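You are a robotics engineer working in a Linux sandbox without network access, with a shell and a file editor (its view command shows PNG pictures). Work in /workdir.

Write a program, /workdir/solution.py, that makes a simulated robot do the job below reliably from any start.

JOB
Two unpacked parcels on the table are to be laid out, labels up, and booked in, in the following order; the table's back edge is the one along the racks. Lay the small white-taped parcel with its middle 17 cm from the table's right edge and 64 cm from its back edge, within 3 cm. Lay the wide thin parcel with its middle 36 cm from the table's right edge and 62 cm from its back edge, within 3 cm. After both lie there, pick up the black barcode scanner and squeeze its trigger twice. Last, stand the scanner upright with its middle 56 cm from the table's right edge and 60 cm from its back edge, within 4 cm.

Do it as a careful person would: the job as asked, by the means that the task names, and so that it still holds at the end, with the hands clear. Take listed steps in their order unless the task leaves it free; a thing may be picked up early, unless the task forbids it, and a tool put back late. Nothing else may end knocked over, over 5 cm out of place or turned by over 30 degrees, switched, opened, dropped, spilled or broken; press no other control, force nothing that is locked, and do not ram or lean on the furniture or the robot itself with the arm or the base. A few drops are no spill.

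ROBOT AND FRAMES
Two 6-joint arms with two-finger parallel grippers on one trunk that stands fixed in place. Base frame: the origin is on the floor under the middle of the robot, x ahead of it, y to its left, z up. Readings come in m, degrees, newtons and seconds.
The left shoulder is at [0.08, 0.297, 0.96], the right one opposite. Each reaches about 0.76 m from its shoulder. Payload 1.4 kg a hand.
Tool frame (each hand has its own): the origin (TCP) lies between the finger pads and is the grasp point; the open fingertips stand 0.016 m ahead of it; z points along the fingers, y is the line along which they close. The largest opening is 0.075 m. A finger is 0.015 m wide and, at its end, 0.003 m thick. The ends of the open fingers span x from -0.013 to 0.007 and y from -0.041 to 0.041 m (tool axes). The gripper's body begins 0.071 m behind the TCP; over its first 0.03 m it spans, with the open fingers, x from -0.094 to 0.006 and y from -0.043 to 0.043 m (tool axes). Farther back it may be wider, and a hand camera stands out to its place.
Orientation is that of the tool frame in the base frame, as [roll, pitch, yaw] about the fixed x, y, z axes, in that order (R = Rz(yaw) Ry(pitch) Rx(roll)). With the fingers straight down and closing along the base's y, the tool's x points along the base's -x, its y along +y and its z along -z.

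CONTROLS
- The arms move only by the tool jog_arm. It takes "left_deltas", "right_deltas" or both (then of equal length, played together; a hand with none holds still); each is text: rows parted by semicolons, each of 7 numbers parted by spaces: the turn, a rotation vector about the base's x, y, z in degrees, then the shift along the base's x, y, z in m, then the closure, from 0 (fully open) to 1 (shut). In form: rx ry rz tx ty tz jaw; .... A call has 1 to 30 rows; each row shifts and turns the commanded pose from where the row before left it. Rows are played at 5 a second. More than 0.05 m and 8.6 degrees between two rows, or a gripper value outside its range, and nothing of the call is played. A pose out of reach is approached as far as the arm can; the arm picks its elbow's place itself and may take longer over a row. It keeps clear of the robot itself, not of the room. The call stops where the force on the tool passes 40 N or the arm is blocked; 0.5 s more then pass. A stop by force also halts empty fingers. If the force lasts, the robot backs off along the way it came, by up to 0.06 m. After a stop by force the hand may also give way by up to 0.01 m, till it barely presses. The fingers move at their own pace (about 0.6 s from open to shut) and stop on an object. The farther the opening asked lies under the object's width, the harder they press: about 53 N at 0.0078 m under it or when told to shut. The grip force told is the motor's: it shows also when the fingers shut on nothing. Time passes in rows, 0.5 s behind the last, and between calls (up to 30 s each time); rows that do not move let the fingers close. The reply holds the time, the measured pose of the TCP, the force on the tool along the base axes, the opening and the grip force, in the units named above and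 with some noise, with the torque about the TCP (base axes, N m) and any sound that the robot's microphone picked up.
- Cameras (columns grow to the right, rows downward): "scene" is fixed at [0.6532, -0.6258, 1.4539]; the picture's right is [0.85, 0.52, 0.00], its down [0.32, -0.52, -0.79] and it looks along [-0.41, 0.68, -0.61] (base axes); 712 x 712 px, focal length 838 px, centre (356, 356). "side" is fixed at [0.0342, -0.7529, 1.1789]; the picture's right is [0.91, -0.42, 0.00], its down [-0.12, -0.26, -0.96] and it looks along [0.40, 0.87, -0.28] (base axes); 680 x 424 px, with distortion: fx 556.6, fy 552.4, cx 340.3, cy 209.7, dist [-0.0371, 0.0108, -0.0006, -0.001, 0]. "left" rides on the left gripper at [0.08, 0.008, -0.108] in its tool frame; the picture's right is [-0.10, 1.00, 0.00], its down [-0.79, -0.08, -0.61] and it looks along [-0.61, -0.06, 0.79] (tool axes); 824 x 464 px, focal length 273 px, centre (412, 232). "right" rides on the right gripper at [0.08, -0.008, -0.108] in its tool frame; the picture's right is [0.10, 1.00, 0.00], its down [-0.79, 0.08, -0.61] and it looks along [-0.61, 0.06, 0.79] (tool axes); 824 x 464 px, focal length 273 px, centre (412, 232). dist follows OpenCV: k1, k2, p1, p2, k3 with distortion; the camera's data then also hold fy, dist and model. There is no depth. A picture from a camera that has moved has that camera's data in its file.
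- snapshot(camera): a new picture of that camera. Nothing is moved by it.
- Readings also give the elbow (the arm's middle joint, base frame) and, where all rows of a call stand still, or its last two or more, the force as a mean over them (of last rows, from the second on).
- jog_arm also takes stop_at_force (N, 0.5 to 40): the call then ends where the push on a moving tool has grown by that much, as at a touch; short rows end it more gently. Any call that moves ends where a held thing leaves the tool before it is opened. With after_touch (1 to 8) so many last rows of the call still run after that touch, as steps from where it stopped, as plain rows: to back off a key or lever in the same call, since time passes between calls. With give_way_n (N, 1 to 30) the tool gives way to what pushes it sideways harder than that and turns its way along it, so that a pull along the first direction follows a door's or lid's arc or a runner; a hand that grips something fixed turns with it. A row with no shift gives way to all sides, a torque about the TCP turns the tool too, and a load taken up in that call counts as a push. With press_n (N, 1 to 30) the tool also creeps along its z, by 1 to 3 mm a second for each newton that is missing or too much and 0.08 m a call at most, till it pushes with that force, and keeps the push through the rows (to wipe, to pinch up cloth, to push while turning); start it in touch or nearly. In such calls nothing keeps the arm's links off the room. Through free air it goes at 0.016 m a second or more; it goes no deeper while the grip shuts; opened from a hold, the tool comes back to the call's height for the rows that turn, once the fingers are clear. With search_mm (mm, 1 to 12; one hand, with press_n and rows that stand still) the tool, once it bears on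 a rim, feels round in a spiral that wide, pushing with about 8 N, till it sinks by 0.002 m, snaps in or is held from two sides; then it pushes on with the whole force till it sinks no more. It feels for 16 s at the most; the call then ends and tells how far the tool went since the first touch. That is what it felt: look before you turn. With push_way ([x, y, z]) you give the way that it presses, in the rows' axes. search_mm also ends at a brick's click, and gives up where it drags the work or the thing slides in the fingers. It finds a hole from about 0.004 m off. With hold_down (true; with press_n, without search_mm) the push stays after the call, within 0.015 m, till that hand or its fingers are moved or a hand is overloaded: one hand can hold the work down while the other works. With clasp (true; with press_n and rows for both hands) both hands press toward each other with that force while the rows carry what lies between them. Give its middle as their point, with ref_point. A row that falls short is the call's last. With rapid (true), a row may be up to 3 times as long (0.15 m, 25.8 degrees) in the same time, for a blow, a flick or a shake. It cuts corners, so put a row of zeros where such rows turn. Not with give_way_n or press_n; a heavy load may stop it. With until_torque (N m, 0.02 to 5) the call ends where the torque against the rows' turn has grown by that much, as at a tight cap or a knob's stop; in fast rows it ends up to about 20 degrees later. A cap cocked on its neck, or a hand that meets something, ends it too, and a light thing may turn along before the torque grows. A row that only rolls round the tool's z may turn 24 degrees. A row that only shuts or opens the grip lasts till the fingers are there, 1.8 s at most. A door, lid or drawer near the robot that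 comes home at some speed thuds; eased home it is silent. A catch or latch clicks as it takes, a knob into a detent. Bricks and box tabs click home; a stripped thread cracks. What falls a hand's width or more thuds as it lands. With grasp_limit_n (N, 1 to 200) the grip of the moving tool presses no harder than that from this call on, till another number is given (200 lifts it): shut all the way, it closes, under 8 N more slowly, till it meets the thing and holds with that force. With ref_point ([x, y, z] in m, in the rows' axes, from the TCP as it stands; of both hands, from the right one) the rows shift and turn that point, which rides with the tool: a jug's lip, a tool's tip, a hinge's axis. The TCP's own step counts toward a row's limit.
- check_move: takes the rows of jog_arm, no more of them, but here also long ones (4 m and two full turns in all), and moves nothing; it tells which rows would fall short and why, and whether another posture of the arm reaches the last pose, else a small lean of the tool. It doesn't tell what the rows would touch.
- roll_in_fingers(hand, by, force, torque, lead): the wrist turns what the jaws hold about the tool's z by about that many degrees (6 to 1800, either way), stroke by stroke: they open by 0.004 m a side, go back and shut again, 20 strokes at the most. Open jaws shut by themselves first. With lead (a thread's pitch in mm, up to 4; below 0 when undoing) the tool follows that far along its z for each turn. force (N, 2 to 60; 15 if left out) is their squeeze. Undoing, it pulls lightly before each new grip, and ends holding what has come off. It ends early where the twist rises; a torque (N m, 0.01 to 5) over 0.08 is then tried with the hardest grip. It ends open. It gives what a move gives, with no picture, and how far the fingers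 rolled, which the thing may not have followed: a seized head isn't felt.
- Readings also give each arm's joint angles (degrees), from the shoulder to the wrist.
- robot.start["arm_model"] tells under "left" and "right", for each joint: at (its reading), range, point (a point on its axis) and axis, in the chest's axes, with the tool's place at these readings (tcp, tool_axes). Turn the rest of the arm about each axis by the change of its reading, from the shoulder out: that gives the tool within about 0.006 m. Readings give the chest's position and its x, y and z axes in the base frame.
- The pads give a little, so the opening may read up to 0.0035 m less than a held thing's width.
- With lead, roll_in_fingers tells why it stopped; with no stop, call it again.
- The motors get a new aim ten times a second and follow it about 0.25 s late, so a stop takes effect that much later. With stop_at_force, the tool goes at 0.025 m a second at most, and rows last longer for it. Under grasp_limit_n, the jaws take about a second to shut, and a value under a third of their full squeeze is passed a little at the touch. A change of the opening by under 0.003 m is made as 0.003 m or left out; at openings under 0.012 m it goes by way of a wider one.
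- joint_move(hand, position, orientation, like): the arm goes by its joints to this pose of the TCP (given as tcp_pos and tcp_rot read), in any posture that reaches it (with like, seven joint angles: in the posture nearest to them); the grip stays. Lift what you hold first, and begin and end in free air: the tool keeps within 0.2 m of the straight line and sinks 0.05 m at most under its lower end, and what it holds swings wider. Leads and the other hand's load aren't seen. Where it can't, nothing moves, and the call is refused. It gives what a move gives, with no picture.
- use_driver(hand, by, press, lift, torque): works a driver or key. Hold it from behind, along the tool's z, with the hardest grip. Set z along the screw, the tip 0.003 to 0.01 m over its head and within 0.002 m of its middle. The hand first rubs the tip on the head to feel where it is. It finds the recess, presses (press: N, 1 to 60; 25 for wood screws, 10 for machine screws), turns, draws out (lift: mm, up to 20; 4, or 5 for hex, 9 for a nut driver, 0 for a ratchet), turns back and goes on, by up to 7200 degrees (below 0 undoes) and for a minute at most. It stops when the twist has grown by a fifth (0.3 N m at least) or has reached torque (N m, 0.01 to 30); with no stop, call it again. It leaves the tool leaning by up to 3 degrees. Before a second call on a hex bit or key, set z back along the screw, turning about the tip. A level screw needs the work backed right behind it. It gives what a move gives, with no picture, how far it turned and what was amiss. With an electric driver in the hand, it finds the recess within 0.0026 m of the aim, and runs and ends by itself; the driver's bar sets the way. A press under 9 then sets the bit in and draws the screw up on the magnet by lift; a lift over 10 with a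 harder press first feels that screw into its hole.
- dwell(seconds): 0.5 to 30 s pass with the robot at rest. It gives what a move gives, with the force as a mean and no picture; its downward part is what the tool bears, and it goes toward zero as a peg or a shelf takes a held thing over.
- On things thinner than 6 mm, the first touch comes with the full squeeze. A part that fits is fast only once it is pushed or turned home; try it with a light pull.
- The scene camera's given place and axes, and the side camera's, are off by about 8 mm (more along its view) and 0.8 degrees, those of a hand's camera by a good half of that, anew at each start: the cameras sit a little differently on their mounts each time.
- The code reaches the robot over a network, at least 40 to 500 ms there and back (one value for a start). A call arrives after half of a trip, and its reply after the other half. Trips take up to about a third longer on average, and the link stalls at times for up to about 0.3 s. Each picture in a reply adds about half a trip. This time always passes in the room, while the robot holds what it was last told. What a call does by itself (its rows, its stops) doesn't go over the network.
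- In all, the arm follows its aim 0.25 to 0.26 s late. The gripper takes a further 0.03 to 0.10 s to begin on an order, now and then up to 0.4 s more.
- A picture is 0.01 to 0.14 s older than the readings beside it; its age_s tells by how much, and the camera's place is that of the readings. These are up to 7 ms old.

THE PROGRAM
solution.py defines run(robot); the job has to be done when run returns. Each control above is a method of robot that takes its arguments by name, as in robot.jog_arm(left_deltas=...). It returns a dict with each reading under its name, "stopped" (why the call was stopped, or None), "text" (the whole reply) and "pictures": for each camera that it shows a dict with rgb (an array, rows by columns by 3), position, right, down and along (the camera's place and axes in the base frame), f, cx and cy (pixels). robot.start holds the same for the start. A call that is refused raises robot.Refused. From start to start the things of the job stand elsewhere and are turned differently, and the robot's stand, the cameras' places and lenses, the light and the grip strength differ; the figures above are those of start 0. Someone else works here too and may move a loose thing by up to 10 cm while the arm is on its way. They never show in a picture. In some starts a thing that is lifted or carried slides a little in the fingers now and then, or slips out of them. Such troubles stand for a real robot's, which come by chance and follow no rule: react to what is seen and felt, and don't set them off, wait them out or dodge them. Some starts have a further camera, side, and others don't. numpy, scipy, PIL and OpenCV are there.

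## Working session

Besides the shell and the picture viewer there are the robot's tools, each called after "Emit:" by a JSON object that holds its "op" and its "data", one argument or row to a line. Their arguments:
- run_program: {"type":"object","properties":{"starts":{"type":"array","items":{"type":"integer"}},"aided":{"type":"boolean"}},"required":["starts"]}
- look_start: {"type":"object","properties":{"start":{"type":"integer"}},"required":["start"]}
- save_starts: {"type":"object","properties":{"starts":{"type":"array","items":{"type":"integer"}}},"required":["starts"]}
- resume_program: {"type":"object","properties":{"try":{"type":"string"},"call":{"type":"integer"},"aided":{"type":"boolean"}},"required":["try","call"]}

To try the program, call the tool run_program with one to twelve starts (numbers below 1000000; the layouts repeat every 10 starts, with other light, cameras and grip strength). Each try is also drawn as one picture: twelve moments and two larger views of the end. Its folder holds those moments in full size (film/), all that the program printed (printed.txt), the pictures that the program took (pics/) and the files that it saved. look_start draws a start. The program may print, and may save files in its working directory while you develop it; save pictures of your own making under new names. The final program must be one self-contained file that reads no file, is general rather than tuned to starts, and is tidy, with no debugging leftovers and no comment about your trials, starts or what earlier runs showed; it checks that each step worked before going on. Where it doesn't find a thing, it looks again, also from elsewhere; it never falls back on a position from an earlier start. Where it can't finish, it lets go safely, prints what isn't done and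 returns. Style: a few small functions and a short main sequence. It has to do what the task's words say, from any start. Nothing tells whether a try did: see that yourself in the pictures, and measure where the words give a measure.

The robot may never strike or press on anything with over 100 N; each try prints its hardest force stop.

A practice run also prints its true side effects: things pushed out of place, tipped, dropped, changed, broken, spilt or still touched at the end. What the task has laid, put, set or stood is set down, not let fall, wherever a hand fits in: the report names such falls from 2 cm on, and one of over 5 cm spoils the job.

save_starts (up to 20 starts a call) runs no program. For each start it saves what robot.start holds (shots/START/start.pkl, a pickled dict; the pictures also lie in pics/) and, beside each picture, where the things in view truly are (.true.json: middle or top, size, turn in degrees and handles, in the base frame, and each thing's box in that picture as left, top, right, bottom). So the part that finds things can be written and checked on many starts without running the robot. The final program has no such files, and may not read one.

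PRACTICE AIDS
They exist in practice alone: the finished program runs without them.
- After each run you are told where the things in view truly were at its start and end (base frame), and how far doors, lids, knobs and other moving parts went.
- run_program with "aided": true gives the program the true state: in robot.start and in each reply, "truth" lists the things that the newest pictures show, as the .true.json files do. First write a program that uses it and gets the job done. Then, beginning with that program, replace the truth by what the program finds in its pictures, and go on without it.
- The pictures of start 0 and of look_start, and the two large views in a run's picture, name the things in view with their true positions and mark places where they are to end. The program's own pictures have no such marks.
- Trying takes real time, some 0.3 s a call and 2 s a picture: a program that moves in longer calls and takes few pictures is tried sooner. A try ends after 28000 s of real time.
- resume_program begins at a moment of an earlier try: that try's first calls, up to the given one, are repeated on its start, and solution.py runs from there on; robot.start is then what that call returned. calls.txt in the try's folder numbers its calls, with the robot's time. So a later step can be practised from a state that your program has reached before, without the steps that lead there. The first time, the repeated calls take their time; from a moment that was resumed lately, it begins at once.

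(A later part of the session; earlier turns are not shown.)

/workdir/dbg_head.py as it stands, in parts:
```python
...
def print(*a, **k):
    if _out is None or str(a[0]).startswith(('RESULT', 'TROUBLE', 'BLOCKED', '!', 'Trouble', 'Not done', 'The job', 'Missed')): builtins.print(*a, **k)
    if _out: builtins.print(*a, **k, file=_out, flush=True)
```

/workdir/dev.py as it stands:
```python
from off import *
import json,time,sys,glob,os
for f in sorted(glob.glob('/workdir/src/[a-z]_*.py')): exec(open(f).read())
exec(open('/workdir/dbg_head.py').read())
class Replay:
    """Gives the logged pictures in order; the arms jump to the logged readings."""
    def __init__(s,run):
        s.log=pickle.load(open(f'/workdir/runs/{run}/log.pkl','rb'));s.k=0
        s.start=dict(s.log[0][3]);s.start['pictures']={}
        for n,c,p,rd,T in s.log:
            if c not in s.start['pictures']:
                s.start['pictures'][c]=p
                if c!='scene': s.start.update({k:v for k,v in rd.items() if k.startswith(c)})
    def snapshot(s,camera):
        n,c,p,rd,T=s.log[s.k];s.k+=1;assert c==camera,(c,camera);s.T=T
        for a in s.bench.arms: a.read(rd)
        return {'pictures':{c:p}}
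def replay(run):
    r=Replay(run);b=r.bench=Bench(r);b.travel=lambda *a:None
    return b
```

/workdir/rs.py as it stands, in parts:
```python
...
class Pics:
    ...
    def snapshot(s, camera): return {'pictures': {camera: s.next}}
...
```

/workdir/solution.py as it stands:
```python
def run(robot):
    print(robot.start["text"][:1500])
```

Emit:
{"op": "resume_program", "data": {
  "try": "037_start7035",
  "call": 133
}}

```text
start 7035: the program ran to its end; ended at 276 s after 0 calls; force stops 0; side effects: handset is still touched; picture: runs/042_start7035/film.png
truly, at the start (base frame, m): slim white-taped parcel middle [0.456, -0.145, 0.777], turned 0.0 degrees; sorting table middle [0.774, 0.17, 0.375], turned -90.0 degrees; thin flat parcel middle [0.556, 0.11, 0.772], turned 0.0 degrees; barcode scanner middle [0.518, 0.32, 0.846], turned -171.0 degrees; barcode scanner trigger middle [0.513, 0.353, 0.875], turned to -0.0 degrees (shut 0.0, open 12.0)
truly, at the end (base frame, m): slim white-taped parcel middle [0.543, -0.283, 0.777], turned -1.0 degrees; sorting table middle [0.774, 0.17, 0.375], turned -90.0 degrees; thin flat parcel middle [0.567, -0.11, 0.772], turned -1.0 degrees; barcode scanner middle [0.479, 0.303, 0.9], turned 143.0 degrees; barcode scanner trigger middle [0.5, 0.33, 0.928], turned to -0.0 degrees (shut 0.0, open 12.0); woven sack middle [0.886, 0.202, 1.113]
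truly, parts that move: barcode scanner trigger turns from 0 (shut) to 12 (open) degrees: -0 at the start, -0 to -0 on the way, -0 at the end
time: 275.9
left_tcp_pos: [0.4935, 0.3161, 0.9869]
left_tcp_rot: [-176.6, 39.9, -125.7]
left_contact_force: [-9.3, 1.7, -5.2]
left_wrist_torque: [-0.03, -0.07, -0.13]
left_opening: 0.0655
left_grasp_force: 58.7
left_joint angles: [5.5, 17.7, 0.0, 86.7, 49.6, 121.6, 51.1]
left_elbow: [0.1599, 0.29, 1.212]
right_tcp_pos: [0.1717, -0.5524, 1.0231]
right_tcp_rot: [-178.8, 10.4, 116.3]
right_contact_force: [-0.7, 1.6, -0.5]
right_wrist_torque: [-0.05, 0.01, 0.02]
right_opening: 0.0
right_grasp_force: 44.2
right_joint angles: [-65.3, 1.6, 0.0, 92.3, 75.7, 91.0, -1.6]
right_elbow: [0.0711, -0.3251, 1.224]
left joints allow a turn about the tool's z of: [170.0, -60.0]
chest position: [-0.0, 0.0001, 0.9601]
chest axes: [[1.0, 0.0, 0.0], [0.0, 1.0, 0.0], [0.0, 0.0, 1.0]]
```

Emit:
{"op": "resume_program", "data": {
  "try": "037_start7003",
  "call": 117
}}

```text
start 7003: the program ran to its end; ended at 206 s after 0 calls; force stops 0; side effects: handset is still touched; picture: runs/043_start7003/film.png
truly, at the start (base frame, m): slim white-taped parcel middle [0.548, -0.072, 0.777], turned 0.0 degrees; sorting table middle [0.774, 0.22, 0.375], turned -90.0 degrees; thin flat parcel middle [0.46, 0.068, 0.772], turned 0.0 degrees; barcode scanner middle [0.555, 0.222, 0.846], turned -178.0 degrees; barcode scanner trigger middle [0.554, 0.255, 0.875], turned to -0.0 degrees (shut 0.0, open 12.0)
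truly, at the end (base frame, m): slim white-taped parcel middle [0.546, -0.24, 0.777], turned -1.0 degrees; sorting table middle [0.774, 0.22, 0.375], turned -90.0 degrees; thin flat parcel middle [0.56, -0.052, 0.772], turned 0.0 degrees; barcode scanner middle [0.523, 0.209, 0.904], turned 139.0 degrees; barcode scanner trigger middle [0.545, 0.235, 0.933], turned to -0.0 degrees (shut 0.0, open 12.0); woven sack middle [0.886, 0.252, 1.113]
truly, parts that move: barcode scanner trigger turns from 0 (shut) to 12 (open) degrees: -0 at the start, -0 to -0 on the way, -0 at the end
time: 205.9
left_tcp_pos: [0.5415, 0.2222, 0.9877]
left_tcp_rot: [-173.7, 40.8, -122.7]
left_contact_force: [5.2, -2.2, 0.6]
left_wrist_torque: [0.08, 0.03, 0.06]
left_opening: 0.0656
left_grasp_force: 59.4
left_joint angles: [17.1, 34.6, 0.0, 61.5, 63.5, 126.6, 65.3]
left_elbow: [0.222, 0.2501, 1.177]
right_tcp_pos: [0.1819, -0.5701, 1.0268]
right_tcp_rot: [179.1, 13.0, 114.6]
right_contact_force: [-0.8, 1.9, -0.7]
right_wrist_torque: [0.0, 0.0, 0.02]
right_opening: 0.0
right_grasp_force: 41.9
right_joint angles: [-66.2, 3.8, 0.0, 89.1, 74.1, 88.9, -0.8]
right_elbow: [0.0748, -0.334, 1.2231]
left joints allow a turn about the tool's z of: [190.0, -50.0]
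chest position: [0.0, 0.0, 0.96]
chest axes: [[1.0, 0.0, 0.0], [0.0, 1.0, 0.0], [0.0, 0.0, 1.0]]
```

```bash
cd /workdir && grep -l "slipped" runs/*/printed.txt | tr '\n' ' '; cat mk.sh; cat x8.py
```

```text
runs/018_start14/printed.txt runs/024_start14/printed.txt runs/026_start100/printed.txt runs/027_start212/printed.txt runs/027_start220/printed.txt runs/028_start3325/printed.txt runs/028_start3326/printed.txt runs/037_start7003/printed.txt runs/037_start7035/printed.txt #!/bin/bash
cd /workdir; cat src/[a-z]_*.py ${1:+dbg_head.py} $1 > solution.py; python3 -c "import ast;ast.parse(open('solution.py').read())"; wc -l solution.py

def _wrap(owner, name, after=None, before=None):
    old = owner[name] if isinstance(owner, dict) else getattr(owner, name)
    def new(*a, **k):
        if before: before(*a, **k)
        r = old(*a, **k)
        if after: after(r, *a, **k)
        return r
    new.__name__ = name
    owner.__setitem__(name, new) if isinstance(owner, dict) else setattr(owner, name, new)
_B = []
_G = globals()
_wrap(Bench, '__init__', after=lambda r, b, robot: _B.append(b))
_wrap(Bench, 'recognise', after=lambda r, b, views: print('SURVEY', r, errors(b)))
_wrap(Bench, 'look', after=lambda r, b, *arms: print('   look', [t.name[:5] for t in r], [err6(a) for a in arms], errors(b)))
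_wrap(_G, 'draw', before=lambda arm, pose, shift, push: print('STROKE', arm.side, shift[:2], 'tilt', np.degrees(np.arccos(-pose[2, 2])).round(), np.degrees(arm.q).round(), [t.place[:2] for t in _B[0].things]))
_wrap(_G, 'swing_round', before=lambda b: print('SWING'))
_wrap(_G, 'pick_up', after=lambda r, b, g: print('LIFTED', b.left.opening, np.degrees(b.left.q).round()))
_wrap(_G, 'pinch', after=lambda r, a: print('PINCH', r, _W[-2], np.degrees(a.q).round()))
_wrap(_G, 'set_down', before=lambda a: print('DOWN', a.held.pose[:3, 3], a.held.pose[:3, 2]))
_wrap(Arm, 'play', after=lambda r, a, *x, **k: r or print('BLOCKED', a.side, a.robot.last['stopped'], [l for l in a.robot.last['text'].splitlines() if 'reach' in l]))
_wrap(Bench, 'confirm', after=lambda r, b, t, arms: print('! CONFIRM', t.name[:5], r, errors(b)))
_W = []
_wrap(Arm, 'grip', after=lambda r, a, *x, **k: _W.append((a.opening, a.robot.last[a.side + '_grasp_force'])))
_wrap(Bench, 'approach', after=lambda r, b, arm, thing, *a: r or print('! approach broke off', thing.name[:5], b.robot.last['time']))
_run = run
def run(robot):
    robot = Spy(robot)
    try: _run(robot)
    finally: pickle.dump(robot.log, open('log.pkl', 'wb')); print('calls', robot.n, 'time', robot.last['time'])
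```

```bash
cd /workdir && ls runs/039_start7035/film runs/041_start7035/film runs/042_start7035/film runs/041_start7035/pics | tr '\n' ' '; python3 - <<'E'
import cv2,glob,numpy as np
ims=[]
for r in ('038','039','041','042'):
    f=sorted(glob.glob(f'runs/{r}_start7035/film/*.png'))[-1]
    im=cv2.imread(f); print(f,im.shape)
    h,w=im.shape[:2]
    ims.append(cv2.resize(im[0:int(h*0.55),int(w*0.45):int(w*0.9)],None,fx=712/w,fy=712/w))
cv2.imwrite('view/slip2.png',np.hstack(ims))
E
```

```text
runs/039_start7035/film: 00_268s.png 01_268s.png 02_268s.png 03_268s.png 04_268s.png 05_268s.png 06_274s.png 07_274s.png 08_274s.png 09_274s.png 10_274s.png 11_274s.png  runs/041_start7035/film: 00_268s.png 01_268s.png 02_268s.png 03_268s.png 04_268s.png 05_268s.png 06_275s.png 07_275s.png 08_275s.png 09_275s.png 10_275s.png 11_275s.png  runs/042_start7035/film: 00_268s.png 01_268s.png 02_268s.png 03_268s.png 04_268s.png 05_268s.png 06_276s.png 07_276s.png 08_276s.png 09_276s.png 10_276s.png 11_276s.png runs/038_start7035/film/11_271s.png (400, 640, 3)
runs/039_start7035/film/11_274s.png (400, 640, 3)
runs/041_start7035/film/11_275s.png (400, 640, 3)
runs/042_start7035/film/11_276s.png (400, 640, 3)ls: cannot access 'runs/041_start7035/pics': No such file or directory
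```

View /workdir/view/slip2.png

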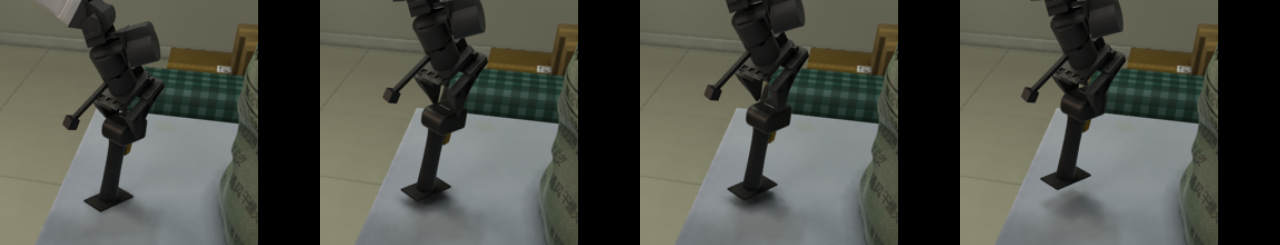

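```bash
cd /workdir && cat > solution.py <<'E'
import numpy as np
def z(r):
    s=[t for t in r.get("truth",[]) if t.get("name")=="barcode scanner"]
    return (round(r["time"],1), r["left_tcp_pos"], r["left_opening"], s[0].get("middle") if s else None)
def run(robot):
    rows="; ".join("0 0 0 0 0 %.4f 1"%d for d in np.diff((1-np.cos(np.pi*np.arange(9)/8))/2*0.06))
    r=robot.jog_arm(left_deltas=rows); print(r["time"],r["left_opening"],r["stopped"])
    for k in range(8):
        print(z(robot.snapshot(camera="scene")))
    for k in range(3):
        r=robot.jog_arm(left_deltas="; ".join(["0 0 0 0 -0.006 0 1"]*8)); print(r["time"],r["left_opening"],r["stopped"])
        print(z(robot.snapshot(camera="scene")))
E
```

```text
(no output)
```

Emit:
{"op": "resume_program", "data": {
  "try": "037_start7035",
  "call": 130,
  "aided": true
}}

```text
start 7035: the program crashed; ended at 274 s after 2 calls; force stops 0; side effects: handset is still touched; picture: runs/044_start7035/film.png
truly, at the start (base frame, m): slim white-taped parcel middle [0.456, -0.145, 0.777], turned 0.0 degrees; sorting table middle [0.774, 0.17, 0.375], turned -90.0 degrees; thin flat parcel middle [0.556, 0.11, 0.772], turned 0.0 degrees; barcode scanner middle [0.518, 0.32, 0.846], turned -171.0 degrees; barcode scanner trigger middle [0.513, 0.353, 0.875], turned to -0.0 degrees (shut 0.0, open 12.0)
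truly, at the end (base frame, m): slim white-taped parcel middle [0.543, -0.283, 0.777], turned -1.0 degrees; sorting table middle [0.774, 0.17, 0.375], turned -90.0 degrees; thin flat parcel middle [0.567, -0.11, 0.772], turned -1.0 degrees; barcode scanner middle [0.482, 0.301, 0.89], turned 143.0 degrees; barcode scanner trigger middle [0.503, 0.328, 0.917], turned to -0.0 degrees (shut 0.0, open 12.0); woven sack middle [0.886, 0.202, 1.113]
truly, parts that move: barcode scanner trigger turns from 0 (shut) to 12 (open) degrees: -0 at the start, -0 to -0 on the way, -0 at the end
273.4 0.0655 None
Traceback (most recent call last):
  File "solution.py", line 9, in run
    print(z(robot.snapshot(camera="scene")))
          ~^^^^^^^^^^^^^^^^^^^^^^^^^^^^^^^^
  File "solution.py", line 4, in z
    return (round(r["time"],1), r["left_tcp_pos"], r["left_opening"], s[0].get("middle") if s else None)
                  ~^^^^^^^^
KeyError: 'time'
```

Emit:
{"op": "resume_program", "data": {
  "try": "037_start7035",
  "call": 130,
  "aided": true
}}

```text
start 7035: the program crashed; ended at 274 s after 2 calls; force stops 0; side effects: handset is still touched; picture: runs/045_start7035/film.png
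truly, at the start (base frame, m): slim white-taped parcel middle [0.456, -0.145, 0.777], turned 0.0 degrees; sorting table middle [0.774, 0.17, 0.375], turned -90.0 degrees; thin flat parcel middle [0.556, 0.11, 0.772], turned 0.0 degrees; barcode scanner middle [0.518, 0.32, 0.846], turned -171.0 degrees; barcode scanner trigger middle [0.513, 0.353, 0.875], turned to -0.0 degrees (shut 0.0, open 12.0)
truly, at the end (base frame, m): slim white-taped parcel middle [0.543, -0.283, 0.777], turned -1.0 degrees; sorting table middle [0.774, 0.17, 0.375], turned -90.0 degrees; thin flat parcel middle [0.567, -0.11, 0.772], turned -1.0 degrees; barcode scanner middle [0.482, 0.301, 0.89], turned 143.0 degrees; barcode scanner trigger middle [0.503, 0.328, 0.917], turned to -0.0 degrees (shut 0.0, open 12.0); woven sack middle [0.886, 0.202, 1.113]
truly, parts that move: barcode scanner trigger turns from 0 (shut) to 12 (open) degrees: -0 at the start, -0 to -0 on the way, -0 at the end
273.4 0.0655 None
Traceback (most recent call last):
  File "solution.py", line 9, in run
    print(z(robot.snapshot(camera="scene")))
          ~^^^^^^^^^^^^^^^^^^^^^^^^^^^^^^^^
  File "solution.py", line 4, in z
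    return (round(r["time"],1), r["left_tcp_pos"], r["left_opening"], s[0].get("middle") if s else None)
                  ~^^^^^^^^
KeyError: 'time'
```

Emit:
{"op": "resume_program", "data": {
  "try": "037_start7035",
  "call": 130,
  "aided": true
}}

```text
start 7035: the program crashed; ended at 274 s after 2 calls; force stops 0; side effects: handset is still touched; picture: runs/046_start7035/film.png
truly, at the start (base frame, m): slim white-taped parcel middle [0.456, -0.145, 0.777], turned 0.0 degrees; sorting table middle [0.774, 0.17, 0.375], turned -90.0 degrees; thin flat parcel middle [0.556, 0.11, 0.772], turned 0.0 degrees; barcode scanner middle [0.518, 0.32, 0.846], turned -171.0 degrees; barcode scanner trigger middle [0.513, 0.353, 0.875], turned to -0.0 degrees (shut 0.0, open 12.0)
truly, at the end (base frame, m): slim white-taped parcel middle [0.543, -0.283, 0.777], turned -1.0 degrees; sorting table middle [0.774, 0.17, 0.375], turned -90.0 degrees; thin flat parcel middle [0.567, -0.11, 0.772], turned -1.0 degrees; barcode scanner middle [0.482, 0.301, 0.89], turned 143.0 degrees; barcode scanner trigger middle [0.503, 0.328, 0.917], turned to -0.0 degrees (shut 0.0, open 12.0); woven sack middle [0.886, 0.202, 1.113]
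truly, parts that move: barcode scanner trigger turns from 0 (shut) to 12 (open) degrees: -0 at the start, -0 to -0 on the way, -0 at the end
273.4 0.0655 None
Traceback (most recent call last):
  File "solution.py", line 9, in run
    print(z(robot.snapshot(camera="scene")))
          ~^^^^^^^^^^^^^^^^^^^^^^^^^^^^^^^^
  File "solution.py", line 4, in z
    return (round(r["time"],1), r["left_tcp_pos"], r["left_opening"], s[0].get("middle") if s else None)
                  ~^^^^^^^^
KeyError: 'time'
```

```bash
cd /workdir && cat > solution.py <<'E'
import numpy as np
def z(r):
    s=[t for t in r.get("truth",[]) if t.get("name")=="barcode scanner"]
    return s[0].get("middle") if s else [t.get("name") for t in r.get("truth",[])]
def run(robot):
    rows="; ".join("0 0 0 0 0 %.4f 1"%d for d in np.diff((1-np.cos(np.pi*np.arange(9)/8))/2*0.06))
    r=robot.jog_arm(left_deltas=rows); print(r["time"],r["left_tcp_pos"],r["left_opening"],r["stopped"])
    for k in range(6):
        print(z(robot.snapshot(camera="scene")))
    for k in range(3):
        r=robot.jog_arm(left_deltas="; ".join(["0 0 0 0 -0.006 0 1"]*8)); print(r["time"],r["left_tcp_pos"],r["left_opening"],r["stopped"])
        print(z(robot.snapshot(camera="scene")))
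E
```

```text
(no output)
```

Emit:
{"op": "resume_program", "data": {
  "try": "037_start7035",
  "call": 130,
  "aided": true
}}

```text
start 7035: the program ran to its end; ended at 285 s after 13 calls; force stops 0; side effects: handset is still touched; picture: runs/047_start7035/film.png
truly, at the start (base frame, m): slim white-taped parcel middle [0.456, -0.145, 0.777], turned 0.0 degrees; sorting table middle [0.774, 0.17, 0.375], turned -90.0 degrees; thin flat parcel middle [0.556, 0.11, 0.772], turned 0.0 degrees; barcode scanner middle [0.518, 0.32, 0.846], turned -171.0 degrees; barcode scanner trigger middle [0.513, 0.353, 0.875], turned to -0.0 degrees (shut 0.0, open 12.0)
truly, at the end (base frame, m): slim white-taped parcel middle [0.543, -0.283, 0.777], turned -1.0 degrees; sorting table middle [0.774, 0.17, 0.375], turned -90.0 degrees; thin flat parcel middle [0.567, -0.11, 0.772], turned -1.0 degrees; barcode scanner middle [0.488, 0.175, 0.87], turned 142.0 degrees; barcode scanner trigger middle [0.509, 0.2, 0.9], turned to -0.0 degrees (shut 0.0, open 12.0); woven sack middle [0.886, 0.202, 1.113]
truly, parts that move: barcode scanner trigger turns from 0 (shut) to 12 (open) degrees: -0 at the start, -0 to -0 on the way, -0 at the end
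273.4 [0.4966, 0.3142, 0.9778] 0.0652 None
None
None
None
None
None
None
278.6 [0.4948, 0.2663, 0.9802] 0.0652 None
None
281.4 [0.4975, 0.2177, 0.9828] 0.0652 None
None
284.2 [0.4962, 0.17, 0.9819] 0.0652 None
None
```

Emit:
{"op": "resume_program", "data": {
  "try": "037_start7035",
  "call": 131,
  "aided": true
}}

```text
start 7035: the program ran to its end; ended at 287 s after 13 calls; force stops 0; side effects: handset is still touched; picture: runs/048_start7035/film.png
truly, at the start (base frame, m): slim white-taped parcel middle [0.456, -0.145, 0.777], turned 0.0 degrees; sorting table middle [0.774, 0.17, 0.375], turned -90.0 degrees; thin flat parcel middle [0.556, 0.11, 0.772], turned 0.0 degrees; barcode scanner middle [0.518, 0.32, 0.846], turned -171.0 degrees; barcode scanner trigger middle [0.513, 0.353, 0.875], turned to -0.0 degrees (shut 0.0, open 12.0)
truly, at the end (base frame, m): slim white-taped parcel middle [0.543, -0.283, 0.777], turned -1.0 degrees; sorting table middle [0.774, 0.17, 0.375], turned -90.0 degrees; thin flat parcel middle [0.567, -0.11, 0.772], turned -1.0 degrees; barcode scanner middle [0.514, 0.156, 0.972], turned 143.0 degrees; barcode scanner trigger middle [0.532, 0.183, 1.002], turned to -0.0 degrees (shut 0.0, open 12.0); woven sack middle [0.886, 0.202, 1.113]
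truly, parts that move: barcode scanner trigger turns from 0 (shut) to 12 (open) degrees: -0 at the start, -0 to -0 on the way, -0 at the end
275.8 [0.4964, 0.3142, 1.0533] 0.0655 None
None
None
None
None
None
None
280.9 [0.4974, 0.2662, 1.0542] 0.0655 None
None
283.7 [0.4965, 0.2179, 1.0538] 0.0655 None
None
286.6 [0.5156, 0.1604, 1.0578] 0.0655 None
None
```

```bash
cd /workdir && cat > solution.py <<'E'
def run(robot):
    print([l for l in robot.start["text"].splitlines() if "left_opening" in l or "left_tcp_pos" in l or "stopped" in l])
    r=robot.snapshot(camera="scene")
    print(r.keys(), str(r.get("truth"))[:900])
E
```

```text
(no output)
```

Emit:
{"op": "resume_program", "data": {
  "try": "037_start7003",
  "call": 121,
  "aided": true
}}

```text
start 7003: the program ran to its end; ended at 213 s after 1 calls; force stops 0; side effects: handset tipped; handset was dropped, not set down; picture: runs/049_start7003/film.png
truly, at the start (base frame, m): slim white-taped parcel middle [0.548, -0.072, 0.777], turned 0.0 degrees; sorting table middle [0.774, 0.22, 0.375], turned -90.0 degrees; thin flat parcel middle [0.46, 0.068, 0.772], turned 0.0 degrees; barcode scanner middle [0.555, 0.222, 0.846], turned -178.0 degrees; barcode scanner trigger middle [0.554, 0.255, 0.875], turned to -0.0 degrees (shut 0.0, open 12.0)
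truly, at the end (base frame, m): slim white-taped parcel middle [0.546, -0.24, 0.777], turned -1.0 degrees; sorting table middle [0.774, 0.22, 0.375], turned -90.0 degrees; thin flat parcel middle [0.56, -0.052, 0.772], turned 0.0 degrees; barcode scanner middle [0.662, 0.223, 0.803], turned 125.0 degrees; barcode scanner trigger middle [0.688, 0.241, 0.772], turned to -0.0 degrees (shut 0.0, open 12.0); woven sack middle [0.886, 0.252, 1.113]
truly, parts that move: barcode scanner trigger turns from 0 (shut) to 12 (open) degrees: -0 at the start, -0 to -0 on the way, -0 at the end
['left_tcp_pos: [0.4879, 0.1314, 1.0025]', 'left_opening: 0.0']
dict_keys(['stopped', 'text', 'taken', 'truth', 'pictures']) [{'name': 'slim white-taped parcel', 'centre': [0.546, -0.24, 0.777], 'size': [0.15, 0.085, 0.055], 'yaw': -1.0, 'tilt': 0, 'foot_top_z': [0.75, 0.805]}, {'name': 'sorting table', 'centre': [0.774, 0.22, 0.375], 'size': [1.27, 0.818, 0.75], 'yaw': -90.0, 'tilt': 0, 'foot_top_z': [0.0, 0.75]}, {'name': 'thin flat parcel', 'centre': [0.56, -0.052, 0.772], 'size': [0.2, 0.13, 0.045], 'yaw': 0.0, 'tilt': 0, 'foot_top_z': [0.75, 0.795]}, {'name': 'barcode scanner', 'centre': [0.662, 0.223, 0.803], 'size': [0.066, 0.115, 0.193], 'yaw': 125.0, 'tilt': 86, 'foot_top_z': [0.738, 0.868], 'handles': [[0.645, 0.211, 0.804]]}, {'name': 'barcode scanner trigger', 'centre': [0.688, 0.241, 0.772], 'handles': [[0.684, 0.239, 0.763]], 'moves': 'turns', 'axis': [-0.57, 0.82, 0.0], 'pivot': [0.703, 0.252, 0.779], 'now': -0.0, 'shut_open': [0.0, 12.0]}, {'name': 'woven sack', 'centre': [0.886, 0.252, 1.113],
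```

```bash
cd /workdir && cat dbg_head.py
```

```text
import pickle, time
np.set_printoptions(precision=4, suppress=True, linewidth=200)
NAMES = {'wide': 'thin flat parcel', 'small': 'slim white-taped parcel', 'scanner': 'barcode scanner', 'table': 'sorting table'}
class Spy:
    def __init__(s, robot):
        s._r = robot; s.start = robot.start; s.Refused = robot.Refused; s.T = {}; s.log = []; s.last = robot.start; s.n = 0; s.note(robot.start)
    def note(s, rep):
        s.T.update({o['name']: o for o in rep.get('truth', [])})
    def __getattr__(s, name):
        def call(**k):
            rep = getattr(s._r, name)(**k); s.note(rep); s.n += 1
            if name == 'snapshot': s.log.append((s.n, k['camera'], rep['pictures'][k['camera']], {a: b for a, b in s.last.items() if a not in ('pictures', 'arm_model')}, dict(s.T)))
            else: s.last = rep
            return rep
        return call
def errors(b):
    T = b.robot.T; out = []
    for k, nm in NAMES.items():
        th = getattr(b, k)
        if nm not in T or th.pose is None: continue
        o = T[nm]; e = (np.degrees(heading(th.pose[:3, 0])) - (o['yaw'] - 90 if k in ('scanner', 'table') else o['yaw']) + 180) % 360 - 180
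        if k != 'scanner': e = (e + 90) % 180 - 90
        out.append(f"{k} {((th.place[:2] - o['centre'][:2]) * 1000).round().astype(int)} {e:.1f}")
    return ' | '.join(out)
def err6(a):
    return f"{np.degrees(a.flaws[:6]).round(1)}{(a.flaws[6:] * 1000).round().astype(int)} e{length(a.error[:3, 3]) * 1000:.0f}/{np.degrees(length(turn_vector(a.error[:3, :3]))):.1f}"
def overlay(b, views, name, things=None):
    ims = []
    for v in views:
        im = np.uint8(np.clip(np.exp(v.logs) - 10, 0, 255))[:, :, ::-1].copy()
        im[cv2.morphologyEx(np.uint8(v.arms), cv2.MORPH_GRADIENT, np.ones((2, 2))) > 0] = (255, 200, 0)
        for th in things or [b.table, *b.things]:
            if th.pose is None: continue
            for u in v.pixels(v.outline(th)[0]):
                if np.abs(u).max() < 2000: cv2.circle(im, tuple(np.int32(u.round())), 1, (0, 0, 255), -1)
        ims.append(cv2.resize(im, None, fx=464 / im.shape[0], fy=464 / im.shape[0], interpolation=cv2.INTER_AREA))
    cv2.imwrite(name, np.hstack(ims))
import builtins
_out = open('full.txt', 'w') if 'Fake' not in globals() else None
def print(*a, **k):
    if _out is None or str(a[0]).startswith(('RESULT', 'TROUBLE', 'BLOCKED', '!', 'Trouble', 'Not done', 'The job', 'Missed')): builtins.print(*a, **k)
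    if _out: builtins.print(*a, **k, file=_out, flush=True)
```

Emit:
{"op": "resume_program", "data": {
  "try": "037_start7035",
  "call": 134,
  "aided": true
}}

```text
start 7035: the program ran to its end; ended at 277 s after 1 calls; force stops 0; side effects: barcode scanner was let fall 4 cm into its place; picture: runs/050_start7035/film.png
truly, at the start (base frame, m): slim white-taped parcel middle [0.456, -0.145, 0.777], turned 0.0 degrees; sorting table middle [0.774, 0.17, 0.375], turned -90.0 degrees; thin flat parcel middle [0.556, 0.11, 0.772], turned 0.0 degrees; barcode scanner middle [0.518, 0.32, 0.846], turned -171.0 degrees; barcode scanner trigger middle [0.513, 0.353, 0.875], turned to -0.0 degrees (shut 0.0, open 12.0)
truly, at the end (base frame, m): slim white-taped parcel middle [0.543, -0.283, 0.777], turned -1.0 degrees; sorting table middle [0.774, 0.17, 0.375], turned -90.0 degrees; thin flat parcel middle [0.567, -0.11, 0.772], turned -1.0 degrees; barcode scanner middle [0.497, 0.32, 0.846], turned 140.0 degrees; barcode scanner trigger middle [0.518, 0.345, 0.875], turned to -0.0 degrees (shut 0.0, open 12.0); woven sack middle [0.886, 0.202, 1.113]
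truly, parts that move: barcode scanner trigger turns from 0 (shut) to 12 (open) degrees: -0 at the start, -0 to -0 on the way, -0 at the end
['left_tcp_pos: [0.4955, 0.3183, 0.9817]', 'left_opening: 0.0']
dict_keys(['stopped', 'text', 'taken', 'truth', 'pictures']) [{'name': 'slim white-taped parcel', 'centre': [0.543, -0.283, 0.777], 'size': [0.15, 0.085, 0.055], 'yaw': -1.0, 'tilt': 0, 'foot_top_z': [0.75, 0.805]}, {'name': 'sorting table', 'centre': [0.774, 0.17, 0.375], 'size': [1.27, 0.818, 0.75], 'yaw': -90.0, 'tilt': 0, 'foot_top_z': [0.0, 0.75]}, {'name': 'thin flat parcel', 'centre': [0.567, -0.11, 0.772], 'size': [0.2, 0.13, 0.045], 'yaw': -1.0, 'tilt': 0, 'foot_top_z': [0.75, 0.795]}, {'name': 'barcode scanner', 'centre': [0.497, 0.32, 0.846], 'size': [0.066, 0.115, 0.193], 'yaw': 140.0, 'tilt': 0, 'foot_top_z': [0.75, 0.943], 'handles': [[0.495, 0.317, 0.825]]}, {'name': 'barcode scanner trigger', 'centre': [0.518, 0.345, 0.875], 'handles': [[0.524, 0.352, 0.87]], 'moves': 'turns', 'axis': [-0.77, 0.64, 0.0], 'pivot': [0.515, 0.341, 0.894], 'now': -0.0, 'shut_open': [0.0, 12.0]}, {'name': 'woven sack', 'centre': [0.886, 0.202, 1.113], '
```

Emit:
{"op": "resume_program", "data": {
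  "try": "037_start7035",
  "call": 131,
  "aided": true
}}

```text
start 7035: the program ran to its end; ended at 274 s after 1 calls; force stops 0; side effects: handset is still touched; picture: runs/051_start7035/film.png
truly, at the start (base frame, m): slim white-taped parcel middle [0.456, -0.145, 0.777], turned 0.0 degrees; sorting table middle [0.774, 0.17, 0.375], turned -90.0 degrees; thin flat parcel middle [0.556, 0.11, 0.772], turned 0.0 degrees; barcode scanner middle [0.518, 0.32, 0.846], turned -171.0 degrees; barcode scanner trigger middle [0.513, 0.353, 0.875], turned to -0.0 degrees (shut 0.0, open 12.0)
truly, at the end (base frame, m): slim white-taped parcel middle [0.543, -0.283, 0.777], turned -1.0 degrees; sorting table middle [0.774, 0.17, 0.375], turned -90.0 degrees; thin flat parcel middle [0.567, -0.11, 0.772], turned -1.0 degrees; barcode scanner middle [0.483, 0.301, 0.897], turned 143.0 degrees; barcode scanner trigger middle [0.504, 0.328, 0.925], turned to -0.0 degrees (shut 0.0, open 12.0); woven sack middle [0.886, 0.202, 1.113]
truly, parts that move: barcode scanner trigger turns from 0 (shut) to 12 (open) degrees: -0 at the start, -0 to -0 on the way, -0 at the end
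['left_tcp_pos: [0.4973, 0.3143, 0.9838]', 'left_opening: 0.0655']
dict_keys(['stopped', 'text', 'taken', 'truth', 'pictures']) [{'name': 'slim white-taped parcel', 'centre': [0.543, -0.283, 0.777], 'size': [0.15, 0.085, 0.055], 'yaw': -1.0, 'tilt': 0, 'foot_top_z': [0.75, 0.805]}, {'name': 'sorting table', 'centre': [0.774, 0.17, 0.375], 'size': [1.27, 0.818, 0.75], 'yaw': -90.0, 'tilt': 0, 'foot_top_z': [0.0, 0.75]}, {'name': 'thin flat parcel', 'centre': [0.567, -0.11, 0.772], 'size': [0.2, 0.13, 0.045], 'yaw': -1.0, 'tilt': 0, 'foot_top_z': [0.75, 0.795]}, {'name': 'barcode scanner', 'centre': [0.483, 0.301, 0.897], 'size': [0.066, 0.115, 0.193], 'yaw': 143.0, 'tilt': 2, 'foot_top_z': [0.798, 0.995], 'handles': [[0.481, 0.298, 0.875]]}, {'name': 'barcode scanner trigger', 'centre': [0.504, 0.328, 0.924], 'handles': [[0.509, 0.335, 0.919]], 'moves': 'turns', 'axis': [-0.8, 0.6, 0.02], 'pivot': [0.502, 0.323, 0.944], 'now': -0.0, 'shut_open': [0.0, 12.0]}, {'name': 'woven sack', 'centre': [0.886, 0.202, 1.113],
```

```bash
cd /workdir && cat > solution.py <<'E'
def run(robot):
    print([l for l in robot.start["text"].splitlines() if "left_opening" in l or "left_tcp" in l or "stopped" in l or "sound" in l.lower()])
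E
```

```text
(no output)
```

Emit:
{"op": "resume_program", "data": {
  "try": "037_start7035",
  "call": 135
}}

```text
start 7035: the program ran to its end; ended at 278 s after 0 calls; force stops 0; side effects: handset is still touched; picture: runs/052_start7035/film.png
truly, at the start (base frame, m): slim white-taped parcel middle [0.456, -0.145, 0.777], turned 0.0 degrees; sorting table middle [0.774, 0.17, 0.375], turned -90.0 degrees; thin flat parcel middle [0.556, 0.11, 0.772], turned 0.0 degrees; barcode scanner middle [0.518, 0.32, 0.846], turned -171.0 degrees; barcode scanner trigger middle [0.513, 0.353, 0.875], turned to -0.0 degrees (shut 0.0, open 12.0)
truly, at the end (base frame, m): slim white-taped parcel middle [0.543, -0.283, 0.777], turned -1.0 degrees; sorting table middle [0.774, 0.17, 0.375], turned -90.0 degrees; thin flat parcel middle [0.567, -0.11, 0.772], turned -1.0 degrees; barcode scanner middle [0.479, 0.303, 0.9], turned 143.0 degrees; barcode scanner trigger middle [0.5, 0.33, 0.928], turned to -0.0 degrees (shut 0.0, open 12.0); woven sack middle [0.886, 0.202, 1.113]
truly, parts that move: barcode scanner trigger turns from 0 (shut) to 12 (open) degrees: -0 at the start, -0 to -0 on the way, -0 at the end
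['left_tcp_pos: [0.4927, 0.3159, 0.986]', 'left_tcp_rot: [-176.9, 39.7, -126.0]', 'left_opening: 0.0655']
```

Emit:
{"op": "resume_program", "data": {
  "try": "037_start7035",
  "call": 136
}}

```text
start 7035: the program ran to its end; ended at 285 s after 0 calls; force stops 0; side effects: handset is still touched; picture: runs/053_start7035/film.png
truly, at the start (base frame, m): slim white-taped parcel middle [0.456, -0.145, 0.777], turned 0.0 degrees; sorting table middle [0.774, 0.17, 0.375], turned -90.0 degrees; thin flat parcel middle [0.556, 0.11, 0.772], turned 0.0 degrees; barcode scanner middle [0.518, 0.32, 0.846], turned -171.0 degrees; barcode scanner trigger middle [0.513, 0.353, 0.875], turned to -0.0 degrees (shut 0.0, open 12.0)
truly, at the end (base frame, m): slim white-taped parcel middle [0.543, -0.283, 0.777], turned -1.0 degrees; sorting table middle [0.774, 0.17, 0.375], turned -90.0 degrees; thin flat parcel middle [0.567, -0.11, 0.772], turned -1.0 degrees; barcode scanner middle [0.163, 0.497, 0.946], turned 156.0 degrees; barcode scanner trigger middle [0.181, 0.537, 0.955], turned to -0.0 degrees (shut 0.0, open 12.0)
truly, parts that move: barcode scanner trigger turns from 0 (shut) to 12 (open) degrees: -0 at the start, -0 to -0 on the way, -0 at the end
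['left_tcp_pos: [0.1738, 0.5658, 1.0109]', 'left_tcp_rot: [175.9, 14.3, -116.5]', 'left_opening: 0.0655']
```

```bash
cd /workdir && cat > solution.py <<'E'
import numpy as np
def z(robot, r):
    s=[t for t in robot.snapshot(camera="scene").get("truth",[]) if t.get("name")=="barcode scanner"]
    print(r["time"], r["left_tcp_pos"], r["left_opening"], r["stopped"], s and (s[0]["centre"], s[0]["tilt"]), s and round(r["left_tcp_pos"][2]-s[0]["centre"][2],4))
def go(robot, d, n, jaw):
    rows="; ".join("0 0 0 %.4f %.4f %.4f %g"%(*(k*np.array(d)),jaw) for k in np.diff((1-np.cos(np.pi*np.arange(n+1)/n))/2))
    r=robot.jog_arm(left_deltas=rows); z(robot,r)
def run(robot):
    go(robot,[0.002,0.002,-0.016],4,0)
    go(robot,[0,0,0],8,1)
    go(robot,[0,0,0.07],8,1)
    for s in (-1,1,-1,1):
        go(robot,[0,0.12*s,0],12,1)
E
```

```text
(no output)
```

Emit:
{"op": "resume_program", "data": {
  "try": "037_start7035",
  "call": 129,
  "aided": true
}}

```text
start 7035: the program ran to its end; ended at 291 s after 14 calls; force stops 0; side effects: handset is still touched; picture: runs/054_start7035/film.png
truly, at the start (base frame, m): slim white-taped parcel middle [0.456, -0.145, 0.777], turned 0.0 degrees; sorting table middle [0.774, 0.17, 0.375], turned -90.0 degrees; thin flat parcel middle [0.556, 0.11, 0.772], turned 0.0 degrees; barcode scanner middle [0.518, 0.32, 0.846], turned -171.0 degrees; barcode scanner trigger middle [0.513, 0.353, 0.875], turned to -0.0 degrees (shut 0.0, open 12.0)
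truly, at the end (base frame, m): slim white-taped parcel middle [0.543, -0.283, 0.777], turned -1.0 degrees; sorting table middle [0.774, 0.17, 0.375], turned -90.0 degrees; thin flat parcel middle [0.567, -0.11, 0.772], turned -1.0 degrees; barcode scanner middle [0.505, 0.307, 0.86], turned 142.0 degrees; barcode scanner trigger middle [0.518, 0.325, 0.898], turned to -0.0 degrees (shut 0.0, open 12.0); woven sack middle [0.886, 0.202, 1.113]
truly, parts that move: barcode scanner trigger turns from 0 (shut) to 12 (open) degrees: -0 at the start, -0 to -0 on the way, -0 at the end
270.0 [0.5024, 0.3157, 0.9177] 0.075 None ([0.488, 0.301, 0.846], 0) 0.0717
273.0 [0.5018, 0.3157, 0.9169] 0.0655 None ([0.488, 0.301, 0.846], 0) 0.0709
275.8 [0.4971, 0.3162, 0.9645] 0.0655 None ([0.48, 0.301, 0.894], 3) 0.0705
279.5 [0.4997, 0.1989, 0.9796] 0.0655 None ([0.5, 0.217, 0.862], 22) 0.1176
283.1 [0.5048, 0.305, 0.9819] 0.0655 None ([0.505, 0.304, 0.86], 19) 0.1219
286.7 [0.5001, 0.2009, 0.9795] 0.0655 None ([0.5, 0.218, 0.862], 22) 0.1175
290.3 [0.5049, 0.3069, 0.9815] 0.0655 None ([0.505, 0.307, 0.86], 19) 0.1215
```

Emit:
{"op": "resume_program", "data": {
  "try": "037_start7035",
  "call": 129,
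  "aided": true
}}

```text
start 7035: the program ran to its end; ended at 291 s after 14 calls; force stops 0; side effects: handset is still touched; picture: runs/055_start7035/film.png
truly, at the start (base frame, m): slim white-taped parcel middle [0.456, -0.145, 0.777], turned 0.0 degrees; sorting table middle [0.774, 0.17, 0.375], turned -90.0 degrees; thin flat parcel middle [0.556, 0.11, 0.772], turned 0.0 degrees; barcode scanner middle [0.518, 0.32, 0.846], turned -171.0 degrees; barcode scanner trigger middle [0.513, 0.353, 0.875], turned to -0.0 degrees (shut 0.0, open 12.0)
truly, at the end (base frame, m): slim white-taped parcel middle [0.543, -0.283, 0.777], turned -1.0 degrees; sorting table middle [0.774, 0.17, 0.375], turned -90.0 degrees; thin flat parcel middle [0.567, -0.11, 0.772], turned -1.0 degrees; barcode scanner middle [0.482, 0.299, 0.899], turned 143.0 degrees; barcode scanner trigger middle [0.504, 0.326, 0.927], turned to -0.0 degrees (shut 0.0, open 12.0); woven sack middle [0.886, 0.202, 1.113]
truly, parts that move: barcode scanner trigger turns from 0 (shut) to 12 (open) degrees: -0 at the start, -0 to -0 on the way, -0 at the end
270.0 [0.5024, 0.3157, 0.9177] 0.075 None ([0.488, 0.301, 0.846], 0) 0.0717
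273.0 [0.5018, 0.3157, 0.9169] 0.0655 None ([0.488, 0.301, 0.846], 0) 0.0709
275.9 [0.4974, 0.3161, 0.9647] 0.0655 None ([0.48, 0.301, 0.894], 3) 0.0707
279.6 [0.4991, 0.1971, 0.9774] 0.0655 None ([0.485, 0.192, 0.91], 2) 0.0674
283.2 [0.4988, 0.3153, 0.9698] 0.0655 None ([0.482, 0.3, 0.899], 3) 0.0708
286.8 [0.4992, 0.1982, 0.976] 0.0655 None ([0.485, 0.193, 0.909], 2) 0.067
290.4 [0.499, 0.3148, 0.9699] 0.0655 None ([0.482, 0.299, 0.899], 3) 0.0709
```

```bash
cd /workdir && ./mk.sh && sed -n 1,80p sim.py; cat rl.py; ls shots | head -80 | tr '\n' ' '
```

```text
1081 solution.py
from dev import *
LAY=[((.489,.018),(.434,.138),(.449,.277,-79),(.674,.27)),((.403,-.161),(.432,.045),(.452,.193,-173),(.724,.22)),((.485,-.134),(.551,.136),(.634,.361,-72),(.774,.22)),
((.548,-.072),(.46,.068),(.555,.222,-178),(.774,.22)),((.342,.032),(.45,.159),(.494,.279,95),(.674,.22)),((.456,-.145),(.556,.11),(.518,.32,-171),(.774,.17)),
((.514,-.131),(.486,.039),(.488,.39,20),(.674,.22)),((.472,.011),(.544,.16),(.504,.288,86),(.724,.22)),((.506,-.173),(.43,.091),(.385,.253,48),(.724,.17)),((.369,-.039),(.362,.089),(.448,.437,18),(.674,.22))]
def _follow(self,path,forces=None):
    self.q=path[-1];self.update(self.links(self.q)[-1],self.error);return True
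def _grip(self,opening,*a,**k):
    self.opening=.064 if k.get('grasp_limit_n')==200 else .05 if k else opening;return True
Arm.follow=_follow;Arm.grip=_grip
def world(n,done=False):
    b=Bench(Fake(n));b.robot.T={};s,w,c,t=LAY[n]
    b.table.pose=frame([*t,.75]);b.small.pose=frame([*s,.75]);b.wide.pose=frame([*w,.75])
    b.scanner.pose=frame([*c[:2],.75],turn(UP*np.radians(c[2]-90)))
    if done: b.small.pose=frame(b.spot(.17,.64));b.wide.pose=frame(b.spot(.36,.62))
    b.look=lambda *a:b.things
    for a in b.arms: a.q=a.solve(tool_pose([0.17,0.55*a.sign,1.02],66*a.sign,10))[0];a.update(a.links(a.q)[-1],a.error)
    return b
from rs import *
G = globals()
num = lambda f: int(os.path.basename(f).split('_')[0]); cam = lambda f: os.path.basename(f)[:-4].split('_')[1]
def groups(run):
    F = sorted([f for f in glob.glob(f'/workdir/runs/{run}/pics/*.png') if num(f)], key=num)[2:]; out = []
    for f in F:
        if cam(f) == 'scene': out.append([f])
        else: out[-1].append(f)
    return out
def is_survey(g): return len(g) == 3 and num(g[1]) > num(g[0]) + 1
def park(a): a.q = a.solve(tool_pose([0.17, 0.55 * a.sign, 1.02], 66 * a.sign, 10))[0]; a.update(a.links(a.q)[-1], a.error)
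def opening_of(f):
    im = cv2.imread(f); h, w = im.shape[:2]
    return 0.0 if im[int(h * 0.62):int(h * 0.68), w // 2 - 45:w // 2 + 45].mean() < 60 else 0.075
def step(b, g, show=None, opening=None):
    r = b.robot; last = []
    if is_survey(g):
        views = views_of(b, g, [opening_of(f) for f in g[1:]]); known = {x: x.pose for x in (b.camera, *b.arms, b.table, b.scanner, *b.parcels)}
        ok = b.recognise(views)
        if show: overlay(b, views, show)
        if ok: [a.learn() for a in b.arms]
        else:
            for x, p in known.items(): x.pose = p
        return ok
    arms = [getattr(b, cam(f)) for f in g[1:]]
    for a in b.arms:
        if a not in arms: park(a)
    for a, f in zip(arms, g[1:]): a.read(r.reading(a.side, pic(f), opening_of(f) if opening is None else opening))
    P = {cam(f): pic(f) for f in g}; r.snapshot = lambda camera: {'pictures': P}
    old = b.view; b.view = lambda *a: last.append(old(*a)) or last[-1]
    seen = b.look(*arms)
    if arms and TARGET(b, g) not in seen: LOG.append('HANDS'); LOG.append(str(b.confirm(TARGET(b, g), arms)))
    del b.view, r.snapshot
    if show: overlay(b, last, show)
    b.last_views = last
    return [t.name[:5] for t in seen]
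LOG = []
def TARGET(b, g):
    a = getattr(b, cam(g[1])); return min(b.things, key=lambda t: t.distance(a.pose[None, :3, 3]))
def spy():
    of, ol = G['fit'], G['locate']; import dev
    def fit_(*a, **k): s = of(*a, **k); LOG.append('fit ' + ' '.join(f'{t.name[:2]}{v:.2f}' for t, v in s.items())); return s
    def locate_(v, t, spots, *a, **k): s = ol(v, t, spots, *a, **k); LOG.append(f'{t.name[:2]}{"*" * (len(spots) > 1)}{s[0]:.2f}'); return s
    dev.fit, dev.locate = fit_, locate_
if __name__ == '__main__':
    run = sys.argv[1]; b = setup(run); spy(); a, z = int(sys.argv[2]), int(sys.argv[3])
    for k, g in enumerate(groups(run)):
        n = num(g[0])
        if n > z: break
        LOG.clear(); res = step(b, g, f'view/l{n}.png' if n >= a else None)
        builtins.print(n, [cam(f)[0] for f in g], res, ' '.join(LOG[-7:] if is_survey(g) else LOG), '|', *[t.place[:2].round(3) for t in b.things], round(np.degrees(heading(b.scanner.pose[:3, 0]))), flush=True)
0 1 10 11 12 13 14 15 16 17 18 19 2 3 4 5 6 61245 7 7001 7002 7003 7004 7005 7006 7007 7008 7009 7010 7011 7015 7021 7025 7031 7035 7041 7045 7055 8 9 
```

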